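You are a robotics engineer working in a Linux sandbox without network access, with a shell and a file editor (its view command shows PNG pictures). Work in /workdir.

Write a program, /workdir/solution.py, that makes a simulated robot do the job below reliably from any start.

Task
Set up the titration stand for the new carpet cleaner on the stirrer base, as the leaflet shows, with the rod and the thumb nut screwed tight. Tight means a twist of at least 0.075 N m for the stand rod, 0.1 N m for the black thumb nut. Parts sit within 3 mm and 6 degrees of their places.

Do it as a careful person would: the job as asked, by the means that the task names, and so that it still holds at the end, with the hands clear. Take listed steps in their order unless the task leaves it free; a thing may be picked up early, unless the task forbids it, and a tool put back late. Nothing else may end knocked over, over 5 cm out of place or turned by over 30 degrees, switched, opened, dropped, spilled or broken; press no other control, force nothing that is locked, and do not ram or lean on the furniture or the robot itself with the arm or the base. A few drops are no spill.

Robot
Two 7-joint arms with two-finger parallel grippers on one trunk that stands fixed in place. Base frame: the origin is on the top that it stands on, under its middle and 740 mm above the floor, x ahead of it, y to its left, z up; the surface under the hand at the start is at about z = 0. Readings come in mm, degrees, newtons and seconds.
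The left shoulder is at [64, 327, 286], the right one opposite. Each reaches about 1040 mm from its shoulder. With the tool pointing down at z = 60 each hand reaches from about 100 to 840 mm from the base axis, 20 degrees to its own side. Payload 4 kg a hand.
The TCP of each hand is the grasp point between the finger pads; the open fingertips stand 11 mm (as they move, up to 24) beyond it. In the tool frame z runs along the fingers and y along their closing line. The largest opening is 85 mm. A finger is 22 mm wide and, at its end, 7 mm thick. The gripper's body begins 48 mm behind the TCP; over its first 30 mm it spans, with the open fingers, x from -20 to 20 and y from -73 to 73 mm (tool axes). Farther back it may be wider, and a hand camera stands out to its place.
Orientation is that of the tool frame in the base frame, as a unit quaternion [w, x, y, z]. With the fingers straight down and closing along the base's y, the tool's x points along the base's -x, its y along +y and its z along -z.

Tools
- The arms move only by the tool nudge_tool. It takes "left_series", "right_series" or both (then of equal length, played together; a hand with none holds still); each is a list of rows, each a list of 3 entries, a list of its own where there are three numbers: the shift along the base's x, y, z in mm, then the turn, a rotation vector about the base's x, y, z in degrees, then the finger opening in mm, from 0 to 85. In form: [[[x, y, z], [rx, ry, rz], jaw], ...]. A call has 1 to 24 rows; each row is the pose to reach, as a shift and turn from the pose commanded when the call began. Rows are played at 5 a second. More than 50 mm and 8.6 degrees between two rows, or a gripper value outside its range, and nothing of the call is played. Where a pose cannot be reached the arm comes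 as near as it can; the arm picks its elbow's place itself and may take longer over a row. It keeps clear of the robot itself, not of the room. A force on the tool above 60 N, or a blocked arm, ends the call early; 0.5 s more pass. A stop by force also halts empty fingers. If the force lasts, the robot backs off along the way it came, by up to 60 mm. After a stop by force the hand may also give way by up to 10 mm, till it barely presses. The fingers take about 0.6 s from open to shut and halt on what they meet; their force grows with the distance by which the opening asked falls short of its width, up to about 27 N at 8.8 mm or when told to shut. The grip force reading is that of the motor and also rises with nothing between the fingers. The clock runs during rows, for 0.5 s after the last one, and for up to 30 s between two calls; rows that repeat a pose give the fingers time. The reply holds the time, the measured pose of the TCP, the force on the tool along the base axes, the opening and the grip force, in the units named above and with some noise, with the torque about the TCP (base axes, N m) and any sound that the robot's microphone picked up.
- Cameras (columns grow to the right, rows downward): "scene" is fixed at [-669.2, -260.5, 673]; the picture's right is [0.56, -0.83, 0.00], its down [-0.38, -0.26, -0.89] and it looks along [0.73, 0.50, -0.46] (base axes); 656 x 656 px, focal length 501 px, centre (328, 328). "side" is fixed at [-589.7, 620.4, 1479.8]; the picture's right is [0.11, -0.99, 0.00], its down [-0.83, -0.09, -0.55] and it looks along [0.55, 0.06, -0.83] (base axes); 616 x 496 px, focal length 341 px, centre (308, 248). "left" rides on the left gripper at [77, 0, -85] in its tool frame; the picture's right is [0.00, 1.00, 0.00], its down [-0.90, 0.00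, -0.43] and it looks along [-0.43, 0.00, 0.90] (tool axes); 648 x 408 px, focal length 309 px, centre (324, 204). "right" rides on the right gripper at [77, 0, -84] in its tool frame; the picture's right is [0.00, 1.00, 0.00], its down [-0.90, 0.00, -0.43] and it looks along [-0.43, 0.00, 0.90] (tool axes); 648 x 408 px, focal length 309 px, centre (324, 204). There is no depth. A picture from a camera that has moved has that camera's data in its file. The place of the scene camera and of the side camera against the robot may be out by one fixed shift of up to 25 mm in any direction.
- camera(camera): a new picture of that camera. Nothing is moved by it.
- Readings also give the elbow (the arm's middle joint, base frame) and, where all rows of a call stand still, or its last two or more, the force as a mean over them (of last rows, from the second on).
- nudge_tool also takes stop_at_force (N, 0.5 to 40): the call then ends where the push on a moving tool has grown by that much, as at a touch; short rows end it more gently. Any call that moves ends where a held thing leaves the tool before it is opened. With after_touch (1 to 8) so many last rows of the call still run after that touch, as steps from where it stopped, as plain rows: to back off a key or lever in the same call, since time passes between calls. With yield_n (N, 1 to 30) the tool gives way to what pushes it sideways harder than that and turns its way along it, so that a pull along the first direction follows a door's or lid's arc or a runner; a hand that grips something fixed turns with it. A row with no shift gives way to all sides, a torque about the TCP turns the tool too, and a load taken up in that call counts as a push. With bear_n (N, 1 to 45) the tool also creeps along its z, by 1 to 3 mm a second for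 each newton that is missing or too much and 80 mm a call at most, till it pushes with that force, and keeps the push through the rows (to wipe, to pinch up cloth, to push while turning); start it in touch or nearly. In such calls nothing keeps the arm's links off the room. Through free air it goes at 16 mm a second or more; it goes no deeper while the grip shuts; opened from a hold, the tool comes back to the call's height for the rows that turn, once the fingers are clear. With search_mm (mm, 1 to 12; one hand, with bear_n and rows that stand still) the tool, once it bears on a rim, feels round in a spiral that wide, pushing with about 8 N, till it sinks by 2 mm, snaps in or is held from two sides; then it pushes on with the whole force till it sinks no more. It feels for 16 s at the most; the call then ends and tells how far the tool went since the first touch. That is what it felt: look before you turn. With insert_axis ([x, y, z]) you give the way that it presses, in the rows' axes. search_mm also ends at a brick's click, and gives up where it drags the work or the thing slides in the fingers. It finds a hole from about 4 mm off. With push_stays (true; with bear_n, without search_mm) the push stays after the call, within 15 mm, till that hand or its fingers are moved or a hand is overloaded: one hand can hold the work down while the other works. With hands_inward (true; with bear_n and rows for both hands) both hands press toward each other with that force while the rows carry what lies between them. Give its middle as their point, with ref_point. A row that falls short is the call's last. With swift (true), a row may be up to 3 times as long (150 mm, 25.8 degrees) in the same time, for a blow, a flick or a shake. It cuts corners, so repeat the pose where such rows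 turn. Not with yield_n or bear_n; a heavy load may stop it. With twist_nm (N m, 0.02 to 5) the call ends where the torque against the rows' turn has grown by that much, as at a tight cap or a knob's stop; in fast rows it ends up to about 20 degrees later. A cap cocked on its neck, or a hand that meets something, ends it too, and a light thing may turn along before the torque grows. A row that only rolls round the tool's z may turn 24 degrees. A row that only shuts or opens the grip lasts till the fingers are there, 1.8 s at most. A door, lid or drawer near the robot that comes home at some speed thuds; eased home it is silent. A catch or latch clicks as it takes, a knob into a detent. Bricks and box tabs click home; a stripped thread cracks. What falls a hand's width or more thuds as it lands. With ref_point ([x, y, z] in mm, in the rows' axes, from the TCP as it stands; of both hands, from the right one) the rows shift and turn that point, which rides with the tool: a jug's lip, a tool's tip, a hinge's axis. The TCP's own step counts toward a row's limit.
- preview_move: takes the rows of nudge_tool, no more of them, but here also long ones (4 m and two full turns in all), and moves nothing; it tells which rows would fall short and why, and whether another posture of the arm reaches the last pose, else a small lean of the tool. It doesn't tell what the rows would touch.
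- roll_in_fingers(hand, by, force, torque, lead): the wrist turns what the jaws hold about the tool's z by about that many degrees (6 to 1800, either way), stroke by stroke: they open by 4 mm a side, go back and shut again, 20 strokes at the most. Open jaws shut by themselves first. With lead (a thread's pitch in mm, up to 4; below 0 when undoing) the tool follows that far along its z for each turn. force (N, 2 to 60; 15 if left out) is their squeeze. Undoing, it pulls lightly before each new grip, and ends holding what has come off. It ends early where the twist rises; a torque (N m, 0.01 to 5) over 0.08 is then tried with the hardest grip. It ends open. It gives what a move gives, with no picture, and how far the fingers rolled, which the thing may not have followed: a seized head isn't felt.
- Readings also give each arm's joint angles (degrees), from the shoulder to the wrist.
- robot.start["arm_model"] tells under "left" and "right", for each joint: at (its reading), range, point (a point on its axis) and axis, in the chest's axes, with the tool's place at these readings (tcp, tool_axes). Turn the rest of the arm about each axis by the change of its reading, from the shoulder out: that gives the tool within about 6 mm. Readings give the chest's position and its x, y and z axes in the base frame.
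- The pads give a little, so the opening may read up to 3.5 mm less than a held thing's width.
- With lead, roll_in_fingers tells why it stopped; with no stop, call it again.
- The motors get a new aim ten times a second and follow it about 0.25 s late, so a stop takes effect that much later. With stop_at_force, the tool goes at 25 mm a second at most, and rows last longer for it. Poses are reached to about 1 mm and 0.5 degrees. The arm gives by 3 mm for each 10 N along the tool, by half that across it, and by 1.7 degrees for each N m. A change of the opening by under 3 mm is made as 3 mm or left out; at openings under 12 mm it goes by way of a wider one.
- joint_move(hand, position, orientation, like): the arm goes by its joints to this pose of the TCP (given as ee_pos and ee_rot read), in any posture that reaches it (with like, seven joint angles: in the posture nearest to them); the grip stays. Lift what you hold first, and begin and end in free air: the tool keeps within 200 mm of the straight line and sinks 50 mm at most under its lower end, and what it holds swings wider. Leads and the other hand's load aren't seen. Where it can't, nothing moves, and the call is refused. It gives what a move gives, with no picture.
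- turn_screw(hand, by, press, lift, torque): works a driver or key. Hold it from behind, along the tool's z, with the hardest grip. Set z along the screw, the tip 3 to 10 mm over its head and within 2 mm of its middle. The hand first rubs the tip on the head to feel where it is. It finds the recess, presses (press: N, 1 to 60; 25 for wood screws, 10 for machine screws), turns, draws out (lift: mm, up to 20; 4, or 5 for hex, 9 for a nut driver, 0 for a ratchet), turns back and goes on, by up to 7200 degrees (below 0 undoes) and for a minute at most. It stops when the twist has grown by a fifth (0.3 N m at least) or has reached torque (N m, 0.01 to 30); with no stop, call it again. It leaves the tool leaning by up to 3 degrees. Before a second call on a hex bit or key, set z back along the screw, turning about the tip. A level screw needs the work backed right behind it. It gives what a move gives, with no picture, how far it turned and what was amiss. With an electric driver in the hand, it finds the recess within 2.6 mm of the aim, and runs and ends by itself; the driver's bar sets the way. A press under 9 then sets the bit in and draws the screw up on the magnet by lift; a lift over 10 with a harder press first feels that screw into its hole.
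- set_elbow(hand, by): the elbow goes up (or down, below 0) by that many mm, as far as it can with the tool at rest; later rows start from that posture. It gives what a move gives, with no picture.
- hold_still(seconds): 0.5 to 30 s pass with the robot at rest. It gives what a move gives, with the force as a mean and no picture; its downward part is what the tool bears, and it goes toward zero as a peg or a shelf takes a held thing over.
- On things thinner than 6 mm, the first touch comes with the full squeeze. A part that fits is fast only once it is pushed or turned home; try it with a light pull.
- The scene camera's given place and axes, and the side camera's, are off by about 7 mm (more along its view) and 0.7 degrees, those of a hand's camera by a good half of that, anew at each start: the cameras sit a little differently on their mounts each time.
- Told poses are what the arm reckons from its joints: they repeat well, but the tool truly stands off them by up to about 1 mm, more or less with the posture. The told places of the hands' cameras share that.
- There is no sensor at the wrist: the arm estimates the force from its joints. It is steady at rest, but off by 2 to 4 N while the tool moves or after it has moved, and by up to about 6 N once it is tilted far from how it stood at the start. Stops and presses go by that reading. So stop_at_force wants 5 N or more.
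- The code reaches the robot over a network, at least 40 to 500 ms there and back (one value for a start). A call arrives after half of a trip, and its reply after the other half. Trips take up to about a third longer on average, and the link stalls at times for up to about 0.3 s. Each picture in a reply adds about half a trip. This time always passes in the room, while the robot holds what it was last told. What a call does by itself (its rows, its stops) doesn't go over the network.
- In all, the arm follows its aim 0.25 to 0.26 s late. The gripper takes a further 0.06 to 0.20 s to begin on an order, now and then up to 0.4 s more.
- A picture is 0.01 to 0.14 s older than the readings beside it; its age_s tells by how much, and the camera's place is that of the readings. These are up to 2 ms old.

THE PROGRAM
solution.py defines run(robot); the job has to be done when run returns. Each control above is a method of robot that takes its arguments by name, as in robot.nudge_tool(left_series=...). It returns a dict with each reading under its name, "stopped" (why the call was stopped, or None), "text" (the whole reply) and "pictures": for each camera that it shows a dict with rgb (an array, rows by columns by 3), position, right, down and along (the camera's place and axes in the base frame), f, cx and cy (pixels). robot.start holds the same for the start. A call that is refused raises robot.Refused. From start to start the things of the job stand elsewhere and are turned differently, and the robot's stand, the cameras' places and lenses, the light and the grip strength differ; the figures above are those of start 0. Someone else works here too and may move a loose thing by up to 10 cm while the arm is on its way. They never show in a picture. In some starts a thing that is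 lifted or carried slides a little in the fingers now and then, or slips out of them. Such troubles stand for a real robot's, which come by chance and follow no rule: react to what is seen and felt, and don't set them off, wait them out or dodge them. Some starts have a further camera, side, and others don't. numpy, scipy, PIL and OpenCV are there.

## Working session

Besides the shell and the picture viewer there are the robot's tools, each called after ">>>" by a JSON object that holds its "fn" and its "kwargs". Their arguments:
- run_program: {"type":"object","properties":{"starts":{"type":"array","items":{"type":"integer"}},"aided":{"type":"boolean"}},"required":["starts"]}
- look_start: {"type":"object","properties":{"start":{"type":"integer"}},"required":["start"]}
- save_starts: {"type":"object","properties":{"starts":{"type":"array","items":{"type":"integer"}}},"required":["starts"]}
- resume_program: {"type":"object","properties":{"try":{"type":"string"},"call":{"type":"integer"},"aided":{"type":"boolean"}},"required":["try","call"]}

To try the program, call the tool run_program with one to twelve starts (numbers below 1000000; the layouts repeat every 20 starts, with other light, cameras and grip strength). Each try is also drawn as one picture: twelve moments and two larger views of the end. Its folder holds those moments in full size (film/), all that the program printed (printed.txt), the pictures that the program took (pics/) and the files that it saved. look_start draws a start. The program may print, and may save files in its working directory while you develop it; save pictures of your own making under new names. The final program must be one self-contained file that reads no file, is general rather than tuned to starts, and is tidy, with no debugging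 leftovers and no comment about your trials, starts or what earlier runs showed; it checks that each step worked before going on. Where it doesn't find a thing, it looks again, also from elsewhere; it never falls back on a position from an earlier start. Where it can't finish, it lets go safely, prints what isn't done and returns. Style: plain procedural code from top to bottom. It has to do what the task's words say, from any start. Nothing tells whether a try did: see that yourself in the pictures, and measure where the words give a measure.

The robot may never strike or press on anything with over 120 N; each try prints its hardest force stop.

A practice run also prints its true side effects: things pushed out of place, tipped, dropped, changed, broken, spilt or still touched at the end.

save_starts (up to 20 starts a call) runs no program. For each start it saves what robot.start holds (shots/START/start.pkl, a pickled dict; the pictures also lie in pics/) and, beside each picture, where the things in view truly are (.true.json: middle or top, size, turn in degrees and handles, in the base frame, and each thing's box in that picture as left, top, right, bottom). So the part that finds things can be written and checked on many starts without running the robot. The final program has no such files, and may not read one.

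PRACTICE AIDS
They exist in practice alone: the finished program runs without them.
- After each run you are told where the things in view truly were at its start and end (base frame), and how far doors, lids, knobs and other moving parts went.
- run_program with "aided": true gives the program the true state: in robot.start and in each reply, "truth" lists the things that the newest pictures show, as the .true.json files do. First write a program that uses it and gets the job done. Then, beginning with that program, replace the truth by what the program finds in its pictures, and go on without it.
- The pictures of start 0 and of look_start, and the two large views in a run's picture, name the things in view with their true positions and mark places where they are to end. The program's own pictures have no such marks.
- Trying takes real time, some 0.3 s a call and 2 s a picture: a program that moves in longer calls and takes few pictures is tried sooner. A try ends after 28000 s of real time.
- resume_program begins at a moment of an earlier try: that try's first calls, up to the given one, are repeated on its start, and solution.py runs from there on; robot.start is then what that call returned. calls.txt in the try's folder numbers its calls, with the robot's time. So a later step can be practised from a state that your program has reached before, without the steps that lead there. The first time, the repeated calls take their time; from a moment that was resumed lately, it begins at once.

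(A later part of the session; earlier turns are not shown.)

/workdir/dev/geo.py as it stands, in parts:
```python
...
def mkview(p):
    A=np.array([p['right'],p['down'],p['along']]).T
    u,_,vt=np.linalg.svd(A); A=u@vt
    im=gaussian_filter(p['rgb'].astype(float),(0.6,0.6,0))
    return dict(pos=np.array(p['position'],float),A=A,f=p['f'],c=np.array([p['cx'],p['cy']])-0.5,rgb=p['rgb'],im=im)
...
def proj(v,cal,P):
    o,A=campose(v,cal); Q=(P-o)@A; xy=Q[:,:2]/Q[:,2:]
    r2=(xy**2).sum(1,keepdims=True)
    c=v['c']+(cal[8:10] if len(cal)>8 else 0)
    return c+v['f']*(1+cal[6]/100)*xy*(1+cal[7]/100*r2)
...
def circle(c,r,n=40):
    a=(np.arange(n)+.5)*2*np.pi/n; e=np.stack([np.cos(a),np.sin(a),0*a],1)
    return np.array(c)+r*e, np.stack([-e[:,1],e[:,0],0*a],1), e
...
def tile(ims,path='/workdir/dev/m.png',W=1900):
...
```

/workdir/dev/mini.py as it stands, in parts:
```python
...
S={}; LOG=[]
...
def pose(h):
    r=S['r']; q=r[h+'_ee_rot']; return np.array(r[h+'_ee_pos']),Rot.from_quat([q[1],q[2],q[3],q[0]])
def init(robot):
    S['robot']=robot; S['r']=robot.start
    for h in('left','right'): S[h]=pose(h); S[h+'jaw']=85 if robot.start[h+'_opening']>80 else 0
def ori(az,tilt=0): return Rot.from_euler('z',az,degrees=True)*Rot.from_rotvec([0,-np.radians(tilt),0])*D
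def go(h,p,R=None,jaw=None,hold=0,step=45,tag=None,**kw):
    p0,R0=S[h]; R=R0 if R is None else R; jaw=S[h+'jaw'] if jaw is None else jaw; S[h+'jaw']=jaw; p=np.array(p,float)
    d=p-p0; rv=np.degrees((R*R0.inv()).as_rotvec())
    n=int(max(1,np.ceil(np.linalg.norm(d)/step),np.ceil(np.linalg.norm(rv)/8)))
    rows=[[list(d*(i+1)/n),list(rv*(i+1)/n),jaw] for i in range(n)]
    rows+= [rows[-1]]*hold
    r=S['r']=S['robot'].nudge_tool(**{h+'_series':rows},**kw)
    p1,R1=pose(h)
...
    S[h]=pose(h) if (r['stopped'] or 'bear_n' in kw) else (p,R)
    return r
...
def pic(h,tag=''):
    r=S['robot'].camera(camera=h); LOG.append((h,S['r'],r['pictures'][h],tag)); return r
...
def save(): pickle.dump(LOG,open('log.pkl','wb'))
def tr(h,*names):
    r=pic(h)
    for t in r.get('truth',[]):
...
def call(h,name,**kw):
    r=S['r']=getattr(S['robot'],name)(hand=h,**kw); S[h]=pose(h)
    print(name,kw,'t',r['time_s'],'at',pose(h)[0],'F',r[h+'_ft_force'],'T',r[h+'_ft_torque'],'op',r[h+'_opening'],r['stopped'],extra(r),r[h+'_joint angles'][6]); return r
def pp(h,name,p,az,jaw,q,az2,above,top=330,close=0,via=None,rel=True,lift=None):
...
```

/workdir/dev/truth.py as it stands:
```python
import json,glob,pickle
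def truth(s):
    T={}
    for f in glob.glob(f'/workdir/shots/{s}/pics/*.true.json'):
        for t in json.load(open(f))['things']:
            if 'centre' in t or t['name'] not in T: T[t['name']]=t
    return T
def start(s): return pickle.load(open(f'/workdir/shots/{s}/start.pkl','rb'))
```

>>> {"fn": "resume_program", "kwargs": {"try": "011_start2", "call": 139, "aided": true}}

```text
start 2: the program ran to its end; ended at 626 s after 66 calls; force stops 0; side effects: none; picture: runs/012_start2/film.png
truly, at the start (base frame, mm): titration beaker middle [365.0, 334.0, 41.0], turned 12.0 degrees; large stir bar middle [305.0, 44.0, 4.0], turned -113.0 degrees; long red spacer middle [151.0, 350.0, 41.0], turned -112.0 degrees; short black spacer middle [487.0, 271.0, 25.0], turned 32.0 degrees; electrode head middle [143.0, 167.0, 10.0], turned 117.0 degrees; plug-head pH electrode middle [355.0, -395.0, 77.0], turned -90.0 degrees; temperature probe middle [355.0, -445.0, 78.0], turned -90.0 degrees; short burette middle [359.0, -295.0, 140.0], turned -90.0 degrees; burette arm middle [442.0, 61.0, 6.0], turned -159.0 degrees; burette funnel middle [355.0, -345.0, 98.0], turned -90.0 degrees; green cleaner vial middle [373.0, 264.0, 33.0], turned 178.0 degrees; yellow cleaner vial middle [355.0, 405.0, 33.0], turned 38.0 degrees; stand rod middle [355.0, -245.0, 98.0], turned -90.0 degrees; black thumb nut middle [220.0, -259.0, 10.0], turned 174.0 degrees; leaflet middle [616.0, 75.0, 133.0], turned -90.0 degrees; titration stirrer base middle [308.0, -95.0, 75.0], turned -90.0 degrees
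truly, at the end (base frame, mm): titration beaker middle [296.0, -94.0, 86.0], turned -90.0 degrees; large stir bar middle [296.0, -97.0, 53.0], turned -90.0 degrees; long red spacer middle [385.0, -94.0, 86.0], turned -61.0 degrees; short black spacer middle [386.0, -95.0, 171.0], turned 75.0 degrees; electrode head middle [334.0, -95.0, 136.0], turned -90.0 degrees; plug-head pH electrode middle [287.0, -80.0, 129.0], turned -90.0 degrees; temperature probe middle [287.0, -110.0, 130.0], turned -90.0 degrees; short burette middle [318.0, -95.0, 192.0], turned -90.0 degrees; burette arm middle [349.0, -95.0, 201.0], turned -90.0 degrees; burette funnel middle [355.0, -345.0, 98.0], turned -90.0 degrees; green cleaner vial middle [373.0, 264.0, 33.0], turned 178.0 degrees; yellow cleaner vial middle [355.0, 405.0, 33.0], turned 38.0 degrees; stand rod middle [385.0, -95.0, 137.0], turned -84.0 degrees; black thumb nut middle [220.0, -259.0, 10.0], turned 174.0 degrees; titration stirrer base middle [309.0, -95.0, 75.0], turned -90.0 degrees; leaflet middle [616.0, 75.0, 133.0], turned -90.0 degrees
truly, parts that move: light switch rocker turns from -7 (shut) to 7 (open) degrees: 7 at the start, 7 to 7 on the way, 7 at the end
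grip black spacer t 388.5 at [487.6 270.6  55.2] err [0.4 0.1 0.2] [-0.11 -0.04  0.13] F [-1.9, 1.7, 0.5] op 23.1  
   TRUE short black spacer [385.0, -96.0, 259.0] 76.0 0 [234.0, 283.0]
down t 402.1 at [386.  -95.6 201.5] err [ 0.7 -0.1  4.5] [-0.08  0.08 -0.16] F [-3.1, 3.6, -1.4] op 23.1 stopped in row 19  
   TRUE short black spacer [386.0, -95.0, 171.0] 75.0 0 [146.0, 196.0]
grip burette t 413.5 at [ 354.4 -294.4  217.7] err [-0.3  0.6 -0.3] [-0.   -0.16  0.  ] F [-1.3, -0.7, -0.1] op 12.0  
   TRUE short burette [318.0, -95.0, 252.0] -90.0 0 [170.0, 335.0]
down t 423.1 at [313.1 -94.3 270. ] err [0.3 0.8 4. ] [-0.08 -0.08 -0.08] F [-0.4, -0.6, 1.5] op 12.0 stopped in row 13  
   TRUE short burette [317.0, -95.0, 192.0] -90.0 0 [110.0, 274.0]
grip burette arm t 436.1 at [441.8  61.7  25.2] err [-0.5  0.4  0.2] [ 0.09 -0.06 -0.22] F [-2.3, 2.2, -0.1] op 30.0  
   TRUE burette arm [349.0, -95.0, 286.0] -90.0 0 [280.0, 292.0]
down t 448.4 at [348.6 -95.9 220.7] err [-1.  -0.4  4.7] [ 0.11 -0.23  0.  ] F [-4.3, 1.7, -0.1] op 30.0 stopped in row 18  
   TRUE burette arm [349.0, -96.0, 201.0] -90.0 0 [195.0, 208.0]
grip nut t 463.0 at [ 221.7 -257.9  129.4] err [  1.7   0.6 101.4] [0.   0.16 0.  ] F [-0.5, -2.2, 0.4] op 0.0  
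   TRUE black thumb nut [220.0, -259.0, 10.0] 174.0 0 [0.0, 20.0]
down t 472.6 at [385.5 -95.4 349.5] err [  0.7  -0.1 101.5] [-0.24  0.27 -0.26] F [0.1, -0.7, 0.5] op 0.0  
   TRUE black thumb nut [220.0, -259.0, 10.0] 174.0 0 [0.0, 20.0]
search [  0.2  -0.1 -80.5] None {}
down2 t 487.5 at [384.8 -95.6 251.9] err [-0.9 -0.1  3.9] [0. 0. 0.] F [0.6, -1.6, 0.9] op 0.0 stopped in row 5 ( 
   TRUE black thumb nut [220.0, -259.0, 10.0] 174.0 0 [0.0, 20.0]
147.73030853271484
roll_in_fingers {'by': 1800, 'force': 15, 'torque': 0.13, 'lead': 1.0} t 554.9 at [385.  -94.5 248.2] F [0.3, -1.0, 0.0] T [0.13, 0.06, -0.05] op 12.7 None {'fingers rolled': 429.0, 'strokes': 8} -107.8
   TRUE black thumb nut [220.0, -259.0, 10.0] 174.0 0 [0.0, 20.0]
roll_in_fingers {'by': 1800, 'force': 15, 'torque': 0.13, 'lead': 1.0} t 624.0 at [387.  -94.  246.5] F [-0.9, 1.4, -1.5] T [-0.4, -0.16, 0.04] op 12.7 None {'fingers rolled': 700.0, 'strokes': 5} -162.0
   TRUE black thumb nut [220.0, -259.0, 10.0] 174.0 0 [0.0, 20.0]
372.22880959510803
```

```bash
cd /workdir; sed -n '183,192p' runs/012_start2/calls.txt; cat dev/mini.py - > solution.py <<'E'
def run(robot):
    init(robot); t=time.time()
    print(pose('left')[0],pose('right')[0])
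    go('right',[400,-480,345],ori(270))
    h='left'
    go(h,[380,0,345],ori(180))
    pp(h,'nut',[220,-259,28],180,50,[385.3,-95.5,28+224],180,10,top=345,rel=False); tr(h,'nut')
    print(time.time()-t)
    for k in range(5):
        r=call(h,'roll_in_fingers',by=1800,force=15,torque=0.13,lead=1.0); tr(h,'nut')
        if r['stopped']: break
        go(h,pose(h)[0],ori(180),38)
    print(time.time()-t)
    save()
E
```

```text
183 452.2 s camera
184 454.9 s nudge_tool
185 456.6 s nudge_tool
186 460.2 s nudge_tool
187 461.1 s nudge_tool
188 463.0 s nudge_tool
189 463.2 s camera
190 464.6 s nudge_tool
191 466.8 s nudge_tool
192 469.7 s nudge_tool
```

>>> {"fn": "resume_program", "kwargs": {"try": "012_start2", "call": 184, "aided": true}}

```text
start 2: the program crashed; ended at 474 s after 13 calls; force stops 2, the hardest at 77 N; side effects: ti short is still touched; ti head is still touched; ti arm is still touched; picture: runs/013_start2/film.png
truly, at the start (base frame, mm): titration beaker middle [365.0, 334.0, 41.0], turned 12.0 degrees; large stir bar middle [305.0, 44.0, 4.0], turned -113.0 degrees; long red spacer middle [151.0, 350.0, 41.0], turned -112.0 degrees; short black spacer middle [487.0, 271.0, 25.0], turned 32.0 degrees; electrode head middle [143.0, 167.0, 10.0], turned 117.0 degrees; plug-head pH electrode middle [355.0, -395.0, 77.0], turned -90.0 degrees; temperature probe middle [355.0, -445.0, 78.0], turned -90.0 degrees; short burette middle [359.0, -295.0, 140.0], turned -90.0 degrees; burette arm middle [442.0, 61.0, 6.0], turned -159.0 degrees; burette funnel middle [355.0, -345.0, 98.0], turned -90.0 degrees; green cleaner vial middle [373.0, 264.0, 33.0], turned 178.0 degrees; yellow cleaner vial middle [355.0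, 405.0, 33.0], turned 38.0 degrees; stand rod middle [355.0, -245.0, 98.0], turned -90.0 degrees; black thumb nut middle [220.0, -259.0, 10.0], turned 174.0 degrees; leaflet middle [616.0, 75.0, 133.0], turned -90.0 degrees; titration stirrer base middle [308.0, -95.0, 75.0], turned -90.0 degrees
truly, at the end (base frame, mm): titration beaker middle [315.0, -75.0, 86.0], turned -85.0 degrees; large stir bar middle [315.0, -76.0, 53.0], turned -84.0 degrees; long red spacer middle [405.0, -70.0, 86.0], turned -58.0 degrees; short black spacer middle [406.0, -70.0, 171.0], turned 72.0 degrees; electrode head middle [354.0, -72.0, 136.0], turned -87.0 degrees; plug-head pH electrode middle [307.0, -61.0, 129.0], turned -53.0 degrees; temperature probe middle [307.0, -91.0, 130.0], turned -78.0 degrees; short burette middle [341.0, -67.0, 193.0], turned -102.0 degrees; burette arm middle [373.0, -63.0, 220.0], turned -93.0 degrees; burette funnel middle [355.0, -345.0, 98.0], turned -90.0 degrees; green cleaner vial middle [373.0, 264.0, 33.0], turned 178.0 degrees; yellow cleaner vial middle [355.0, 405.0, 33.0], turned 38.0 degrees; black thumb nut middle [213.0, -267.0, 10.0], turned 175.0 degrees; titration stirrer base middle [329.0, -75.0, 75.0], turned -86.0 degrees; leaflet middle [616.0, 75.0, 133.0], turned -90.0 degrees; tissue box middle [615.0, -635.0, 85.0], turned -78.0 degrees
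truly, parts that move: light switch rocker turns from -7 (shut) to 7 (open) degrees: 7 at the start, 7 to 7 on the way, 7 at the end
[380.2 250.3 343.7] [ 354.5 -329.8  344.6]
None t 465.5 at [ 272.7 -184.4   78.6] err [52.7 74.6 50.6] [ 2.86 -0.69 -0.11] F [-2.4, -0.9, -2.5] op 60.1 stopped in row 4 ( {'stops so far': '1, the hardest at 77 N'}
grip nut t 467.1 at [ 225.8 -259.8   44.4] err [ 5.8 -0.8 16.4] [-0.8  -0.23  0.1 ] F [2.9, 9.0, 21.9] op 0.0  {'stops so far': '1, the hardest at 77 N'}
None t 473.7 at [ 383.1 -119.5  130.1] err [  -2.2  -24.  -131.9] [ 1.15 -2.29 -0.46] F [-2.5, 1.0, -0.3] op 0.0 stopped in row 3 ( {'stops so far': '2, the hardest at 77 N'}
   TRUE black thumb nut [213.0, -267.0, 10.0] 175.0 0 [0.0, 20.0]
Traceback (most recent call last):
  File "solution.py", line 56, in run
    pp(h,'nut',[220,-259,28],180,50,[385.3,-95.5,28+224],180,10,top=345,rel=False); tr(h,'nut')
    ~~^^^^^^^^^^^^^^^^^^^^^^^^^^^^^^^^^^^^^^^^^^^^^^^^^^^^^^^^^^^^^^^^^^^^^^^^^^^^
  File "solution.py", line 43, in pp
    r=go(h,q+[0,0,-4],step=max(5,above/20),stop_at_force=8,tag='down');
  File "solution.py", line 18, in go
    r=S['r']=S['robot'].nudge_tool(**{h+'_series':rows},**kw)
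             ~~~~~~~~~~~~~~~~~~~~~^^^^^^^^^^^^^^^^^^^^^^^^^^^
Refused: the rows must be a list of 1 to 24 entries
```

```bash
cd /workdir; python3 - <<'E'
s=open('dev/mini.py').read()
s=s.replace("""    S[h]=pose(h) if (r['stopped']""","""    if (r['stopped'] and not kw) or (not r['stopped'] and np.linalg.norm(p1-p)>4): print('MISS',p,r['text']); save(); raise SystemExit
    S[h]=pose(h) if (r['stopped']""")
open('dev/mini.py','w').write(s)
E
cat dev/mini.py - > solution.py <<'E'
def run(robot):
    init(robot); t=time.time()
    h='right'
    R=ori(340,-20); z=R.apply([0,0,1]); P=np.array([220,-258.5,11])-18*z
    go(h,[250,-270,300],R,48); go(h,P+[0,0,40]); pic(h); go(h,P,step=15); go(h,P,jaw=0,hold=2,tag='grip'); pic(h)
    go(h,P+[0,0,290]); R=ori(300,-20); z=R.apply([0,0,1]); P=np.array([384.8,-95.3,11+228])-18*z
    go(h,P+[0,0,90],R); go(h,P+[0,0,8],hold=1); tr(h,'nut')
    go(h,P+[0,0,-20],step=4,stop_at_force=8,tag='down'); tr(h,'nut'); p=pose(h)[0]
    go(h,p,jaw=44,hold=1); go(h,p+[0,0,40]); tr(h,'nut')
    go(h,[384.8,-95.3,p[2]+40],ori(330)); go(h,[384.8,-95.3,p[2]+1],step=15,tag='re')
    print(time.time()-t)
    for k in range(5):
        r=call(h,'roll_in_fingers',by=1800,force=15,torque=0.13,lead=1.0); tr(h,'nut','base')
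        if r['stopped']: break
        p=pose(h)[0]; go(h,p,ori(200),38); go(h,p,ori(330),38)
    print(time.time()-t)
    save()
E
```

```text
(no output)
```

>>> {"fn": "resume_program", "kwargs": {"try": "012_start2", "call": 184, "aided": true}}

```text
start 2: the program ran to its end; ended at 461 s after 4 calls; force stops 0; side effects: none; picture: runs/014_start2/film.png
truly, at the start (base frame, mm): titration beaker middle [365.0, 334.0, 41.0], turned 12.0 degrees; large stir bar middle [305.0, 44.0, 4.0], turned -113.0 degrees; long red spacer middle [151.0, 350.0, 41.0], turned -112.0 degrees; short black spacer middle [487.0, 271.0, 25.0], turned 32.0 degrees; electrode head middle [143.0, 167.0, 10.0], turned 117.0 degrees; plug-head pH electrode middle [355.0, -395.0, 77.0], turned -90.0 degrees; temperature probe middle [355.0, -445.0, 78.0], turned -90.0 degrees; short burette middle [359.0, -295.0, 140.0], turned -90.0 degrees; burette arm middle [442.0, 61.0, 6.0], turned -159.0 degrees; burette funnel middle [355.0, -345.0, 98.0], turned -90.0 degrees; green cleaner vial middle [373.0, 264.0, 33.0], turned 178.0 degrees; yellow cleaner vial middle [355.0, 405.0, 33.0], turned 38.0 degrees; stand rod middle [355.0, -245.0, 98.0], turned -90.0 degrees; black thumb nut middle [220.0, -259.0, 10.0], turned 174.0 degrees; leaflet middle [616.0, 75.0, 133.0], turned -90.0 degrees; titration stirrer base middle [308.0, -95.0, 75.0], turned -90.0 degrees
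truly, at the end (base frame, mm): long red spacer middle [385.0, -94.0, 86.0], turned -61.0 degrees; short black spacer middle [386.0, -95.0, 171.0], turned 75.0 degrees; electrode head middle [334.0, -95.0, 136.0], turned -90.0 degrees; plug-head pH electrode middle [287.0, -80.0, 129.0], turned -90.0 degrees; temperature probe middle [287.0, -110.0, 130.0], turned -90.0 degrees; short burette middle [317.0, -95.0, 192.0], turned -90.0 degrees; burette arm middle [349.0, -96.0, 201.0], turned -90.0 degrees; burette funnel middle [355.0, -345.0, 98.0], turned -90.0 degrees; green cleaner vial middle [373.0, 264.0, 33.0], turned 178.0 degrees; yellow cleaner vial middle [355.0, 405.0, 33.0], turned 38.0 degrees; stand rod middle [385.0, -95.0, 137.0], turned -84.0 degrees; black thumb nut middle [220.0, -259.0, 10.0], turned 174.0 degrees; titration stirrer base middle [309.0, -95.0, 75.0], turned -90.0 degrees; light switch rocker middle [735.0, 350.0, 453.0], turned to 7.0 degrees (shut -7.0, open 7.0); leaflet middle [616.0, 75.0, 133.0], turned -90.0 degrees
truly, parts that move: light switch rocker turns from -7 (shut) to 7 (open) degrees: 7 at the start, 7 to 7 on the way, 7 at the end
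MISS [ 225.79 -260.61   27.91] time_s: 461.2
left_ee_pos: [380.2, 250.0, 343.8]
left_ee_rot: [-0.001, 0.866, -0.5, -0.001]
left_ft_force: [-2.7, 1.5, -1.3]
left_ft_torque: [-0.28, -0.49, -0.02]
left_opening: 49.7
left_grasp_force: 0.1
left_joint angles: [33.1, 2.5, 20.3, 97.3, -0.7, 80.5, 47.3]
left_elbow: [79.9, 324.0, 705.9]
right_ee_pos: [226.1, -260.4, 48.9]
right_ee_rot: [-0.173, 0.173, 0.969, 0.025]
right_ft_force: [0.3, -1.6, 0.8]
right_ft_torque: [0.26, 0.11, -0.21]
right_opening: 47.6
right_grasp_force: 0.1
right_joint angles: [-173.2, -30.3, -174.3, 139.3, -18.7, 31.0, 176.2]
right_elbow: [269.2, -287.1, 649.0]
right hand out of reach, approached as far as the arm can: row 2 (row 2: joint 1, 3, 7 at its end (1 is at the shoulder); short by 8.0 mm and 1.0 degrees)
right joints allow a turn about the tool's z of: [360.0, 0.0]
chest position: [-0.0, -0.1, 285.7]
chest axes: [[1.0, 0.0, 0.0], [0.0, 1.0, 0.0], [0.0, 0.0, 1.0]]
```

```bash
cd /workdir
python3 - <<'E'
import sys; sys.path.insert(0,'dev')
from truth import *; from geo import *
np.set_printoptions(precision=2,suppress=True,linewidth=150)
for s in (0,7):
  st=start(s)
  for h in('left','right'):
    m=st['arm_model'][h]; T=np.eye(4); ax=[];pt=[]
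    for a,p,q in zip(m['axis'],m['point'],m['at']):
        a=np.array(a)/np.linalg.norm(a); ax.append(T[:3,:3]@a); pt.append(T[:3,:3]@p+T[:3,3])
        R=Rot.from_rotvec(a*np.radians(-q)).as_matrix(); M=np.eye(4);M[:3,:3]=R;M[:3,3]=p-R@p; T=T@M
    print(h,np.array(ax).round(2).tolist()); print(np.array(pt).round(1).tolist()); print((T[:3,:3]@m['tcp']+T[:3,3]),(T[:3,:3]@np.array(m['tool_axes']).T).round(2).tolist())
ims=[]
for s in (0,10,13,9):
    v=mkview(start(s)['pictures']['scene']); im=v['rgb'][:,:,::-1].copy(); cal=np.zeros(8)
    for z in range(0,1101,100):
        for x,col in((0,(0,0,255)),(-100,(0,255,255)),(-200,(255,255,0))):
            p=proj(v,cal,np.array([[x,0,z*1.]]))[0]; cv2.circle(im,(int(p[0]),int(p[1])),2,col,-1)
    ims.append(im[:,150:620] if s!=10 else im[:,100:570])
tile(ims)
E
```

```text
left [[0.0, 0.0, -1.0], [0.0, 1.0, 0.0], [0.0, -0.0, 1.0], [0.0, 1.0, -0.0], [-0.0, 0.0, 1.0], [0.0, 1.0, -0.0], [0.0, 0.0, 1.0]]
[[60.0, 330.0, -128.3], [60.0, 335.4, -0.0], [60.0, 341.8, 210.4], [60.0, 335.4, 420.8], [60.0, 329.0, 629.3], [59.9, 328.8, 735.2], [59.9, 328.7, 902.7]]
[  59.92  328.7  1044.68] [[-1.0, 0.0, 0.0], [-0.0, -1.0, 0.0], [0.0, 0.0, 1.0]]
right [[0.0, 0.0, 1.0], [-0.0, 1.0, 0.0], [0.0, -0.0, -1.0], [-0.0, 1.0, -0.0], [0.0, 0.0, -1.0], [-0.0, 1.0, 0.0], [0.0, -0.0, -1.0]]
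[[60.0, -330.0, -128.3], [60.0, -335.3, 0.0], [60.0, -341.7, 210.4], [59.9, -335.4, 420.8], [59.9, -329.0, 629.2], [59.9, -328.8, 735.2], [59.9, -328.6, 902.6]]
[  59.86 -328.62 1044.68] [[-1.0, 0.0, -0.0], [-0.0, -1.0, 0.0], [-0.0, 0.0, 1.0]]
left [[0.0, 0.0, -1.0], [0.0, 1.0, 0.0], [0.0, -0.0, 1.0], [0.0, 1.0, -0.0], [0.0, -0.0, 1.0], [-0.0, 1.0, 0.0], [0.0, 0.0, 1.0]]
[[60.0, 330.0, -128.3], [60.0, 335.4, 0.0], [60.0, 341.7, 210.4], [60.1, 335.3, 420.8], [60.1, 328.9, 629.3], [60.2, 328.7, 735.1], [60.2, 328.6, 902.5]]
[  60.24  328.51 1044.64] [[-1.0, 0.0, 0.0], [-0.0, -1.0, 0.0], [0.0, 0.0, 1.0]]
right [[0.0, 0.0, 1.0], [-0.0, 1.0, 0.0], [0.0, 0.0, -1.0], [-0.0, 1.0, -0.0], [0.0, 0.0, -1.0], [-0.0, 1.0, -0.0], [0.0, -0.0, -1.0]]
[[60.0, -330.0, -128.3], [60.1, -335.4, -0.0], [60.0, -341.7, 210.4], [60.0, -335.3, 420.8], [60.0, -329.0, 629.2], [60.0, -328.8, 735.1], [59.9, -328.7, 902.6]]
[  59.95 -328.73 1044.58] [[-1.0, 0.0, -0.0], [-0.0, -1.0, 0.0], [-0.0, 0.0, 1.0]]
```

View /workdir/dev/m.png

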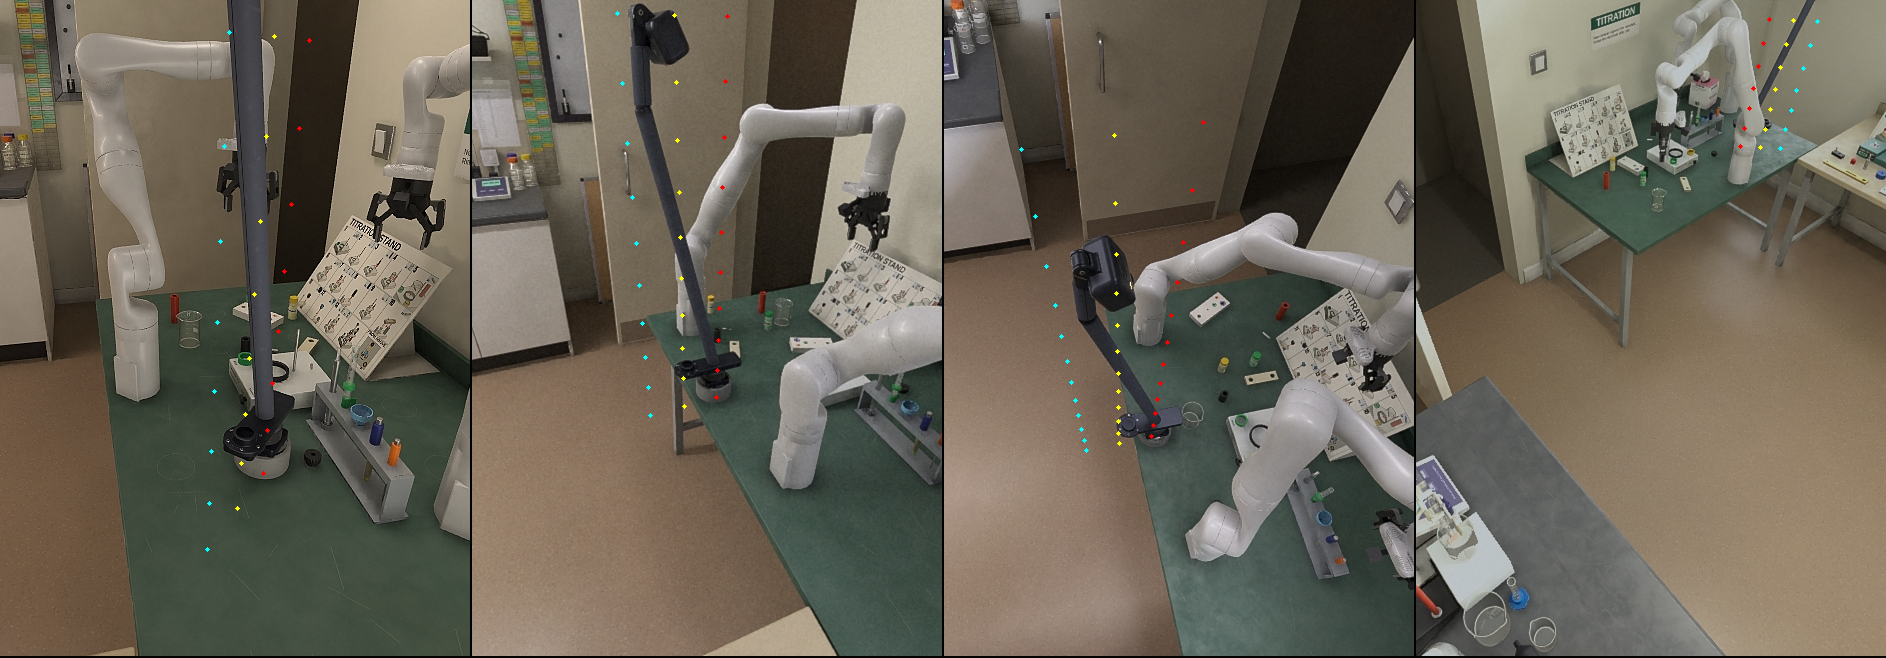

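```bash
cd /workdir; ls; ls dev runs; cat dev/mini.py
```

```text
dev
pics
runs
shots
solution.py
start0
dev:
cal2.npy
cal2r.npy
fitbase.py
fitparts.py
geo.py
m.png
mini.py
rect.py
truth.py

runs:
002_start2
003_start2
004_start2
005_start2
006_start2
007_start2
008_start2
009_start2
010_start2
011_start2
012_start2
013_start2
014_start2
import numpy as np, cv2, time, pickle
from scipy.spatial.transform import Rotation as Rot
np.set_printoptions(precision=2,suppress=True,linewidth=160)
S={}; LOG=[]
D=Rot.from_quat([0,1,0,0])
def pose(h):
    r=S['r']; q=r[h+'_ee_rot']; return np.array(r[h+'_ee_pos']),Rot.from_quat([q[1],q[2],q[3],q[0]])
def init(robot):
    S['robot']=robot; S['r']=robot.start
    for h in('left','right'): S[h]=pose(h); S[h+'jaw']=85 if robot.start[h+'_opening']>80 else 0
def ori(az,tilt=0): return Rot.from_euler('z',az,degrees=True)*Rot.from_rotvec([0,-np.radians(tilt),0])*D
def go(h,p,R=None,jaw=None,hold=0,step=45,tag=None,**kw):
    p0,R0=S[h]; R=R0 if R is None else R; jaw=S[h+'jaw'] if jaw is None else jaw; S[h+'jaw']=jaw; p=np.array(p,float)
    d=p-p0; rv=np.degrees((R*R0.inv()).as_rotvec())
    n=int(max(1,np.ceil(np.linalg.norm(d)/step),np.ceil(np.linalg.norm(rv)/8)))
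    rows=[[list(d*(i+1)/n),list(rv*(i+1)/n),jaw] for i in range(n)]
    rows+= [rows[-1]]*hold
    r=S['r']=S['robot'].nudge_tool(**{h+'_series':rows},**kw)
    p1,R1=pose(h)
    if tag is not None or r['stopped']: print(tag,'t',r['time_s'],'at',p1,'err',p1-p,np.degrees((R1*R.inv()).as_rotvec()),'F',r[h+'_ft_force'],'op',r[h+'_opening'],(r['stopped'] or '')[:18],extra(r) or '')
    if (r['stopped'] and not kw) or (not r['stopped'] and np.linalg.norm(p1-p)>4): print('MISS',p,r['text']); save(); raise SystemExit
    S[h]=pose(h) if (r['stopped'] or 'bear_n' in kw) else (p,R)
    return r
def extra(r):
    return {k:v for k,v in r.items() if not any(k.endswith(e) for e in('_ee_pos','_ee_rot','_ft_force','_ft_torque','_opening','_grasp_force','_joint angles','_elbow')) and 'allow' not in k and 'mean' not in k and 'stopped in' not in k and k not in('text','stopped','time_s','pictures','chest position','chest axes','truth')}
def pic(h,tag=''):
    r=S['robot'].camera(camera=h); LOG.append((h,S['r'],r['pictures'][h],tag)); return r
def look(h,tgt,dist,elev,az=0,jaw=None,tag=''):
    R=ori(az,90-elev-25.5)
    cam=np.array(tgt)-R.apply([-0.43,0,0.903])*dist
    go(h,cam-R.apply([77,0,-85]),R,jaw); pic(h,tag)
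def save(): pickle.dump(LOG,open('log.pkl','wb'))
def tr(h,*names):
    r=pic(h)
    for t in r.get('truth',[]):
        if any(t['name'].endswith(n) for n in names): print('   TRUE',t['name'],t.get('centre'),t.get('yaw'),t.get('tilt'),t.get('foot_top_z'))
def call(h,name,**kw):
    r=S['r']=getattr(S['robot'],name)(hand=h,**kw); S[h]=pose(h)
    print(name,kw,'t',r['time_s'],'at',pose(h)[0],'F',r[h+'_ft_force'],'T',r[h+'_ft_torque'],'op',r[h+'_opening'],r['stopped'],extra(r),r[h+'_joint angles'][6]); return r
def pp(h,name,p,az,jaw,q,az2,above,top=330,close=0,via=None,rel=True,lift=None):
    p=np.array(p,float); q=np.array(q,float)
    go(h,[*p[:2],top],ori(az),jaw); go(h,p+[0,0,50]); go(h,p,step=15); go(h,p,jaw=close,hold=2,tag='grip '+name); pic(h,name)
    go(h,p+[0,0,lift or 40],step=15); go(h,[*p[:2],top]); go(h,[*q[:2],top],ori(az2)); go(h,q+[0,0,above],hold=1); tr(h,name)
    r=go(h,q+[0,0,-4],step=max(5,above/20),stop_at_force=8,tag='down'); 
    if pose(h)[0][2]>q[2]+2.5:
        tr(h,name); p0=pose(h)[0]
        r=S['r']=S['robot'].nudge_tool(**{h+'_series':[[[0,0,0],[0,0,0],close]]*3},bear_n=8,search_mm=3); S[h]=pose(h); print('search',pose(h)[0]-p0,r['stopped'],extra(r))
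        r=go(h,[*pose(h)[0][:2],q[2]-4],step=max(5,above/20),stop_at_force=8,tag='down2')
    if rel:
        p=pose(h)[0]; go(h,p,jaw=jaw,hold=1); go(h,[*p[:2],top]); tr(h,name)
```

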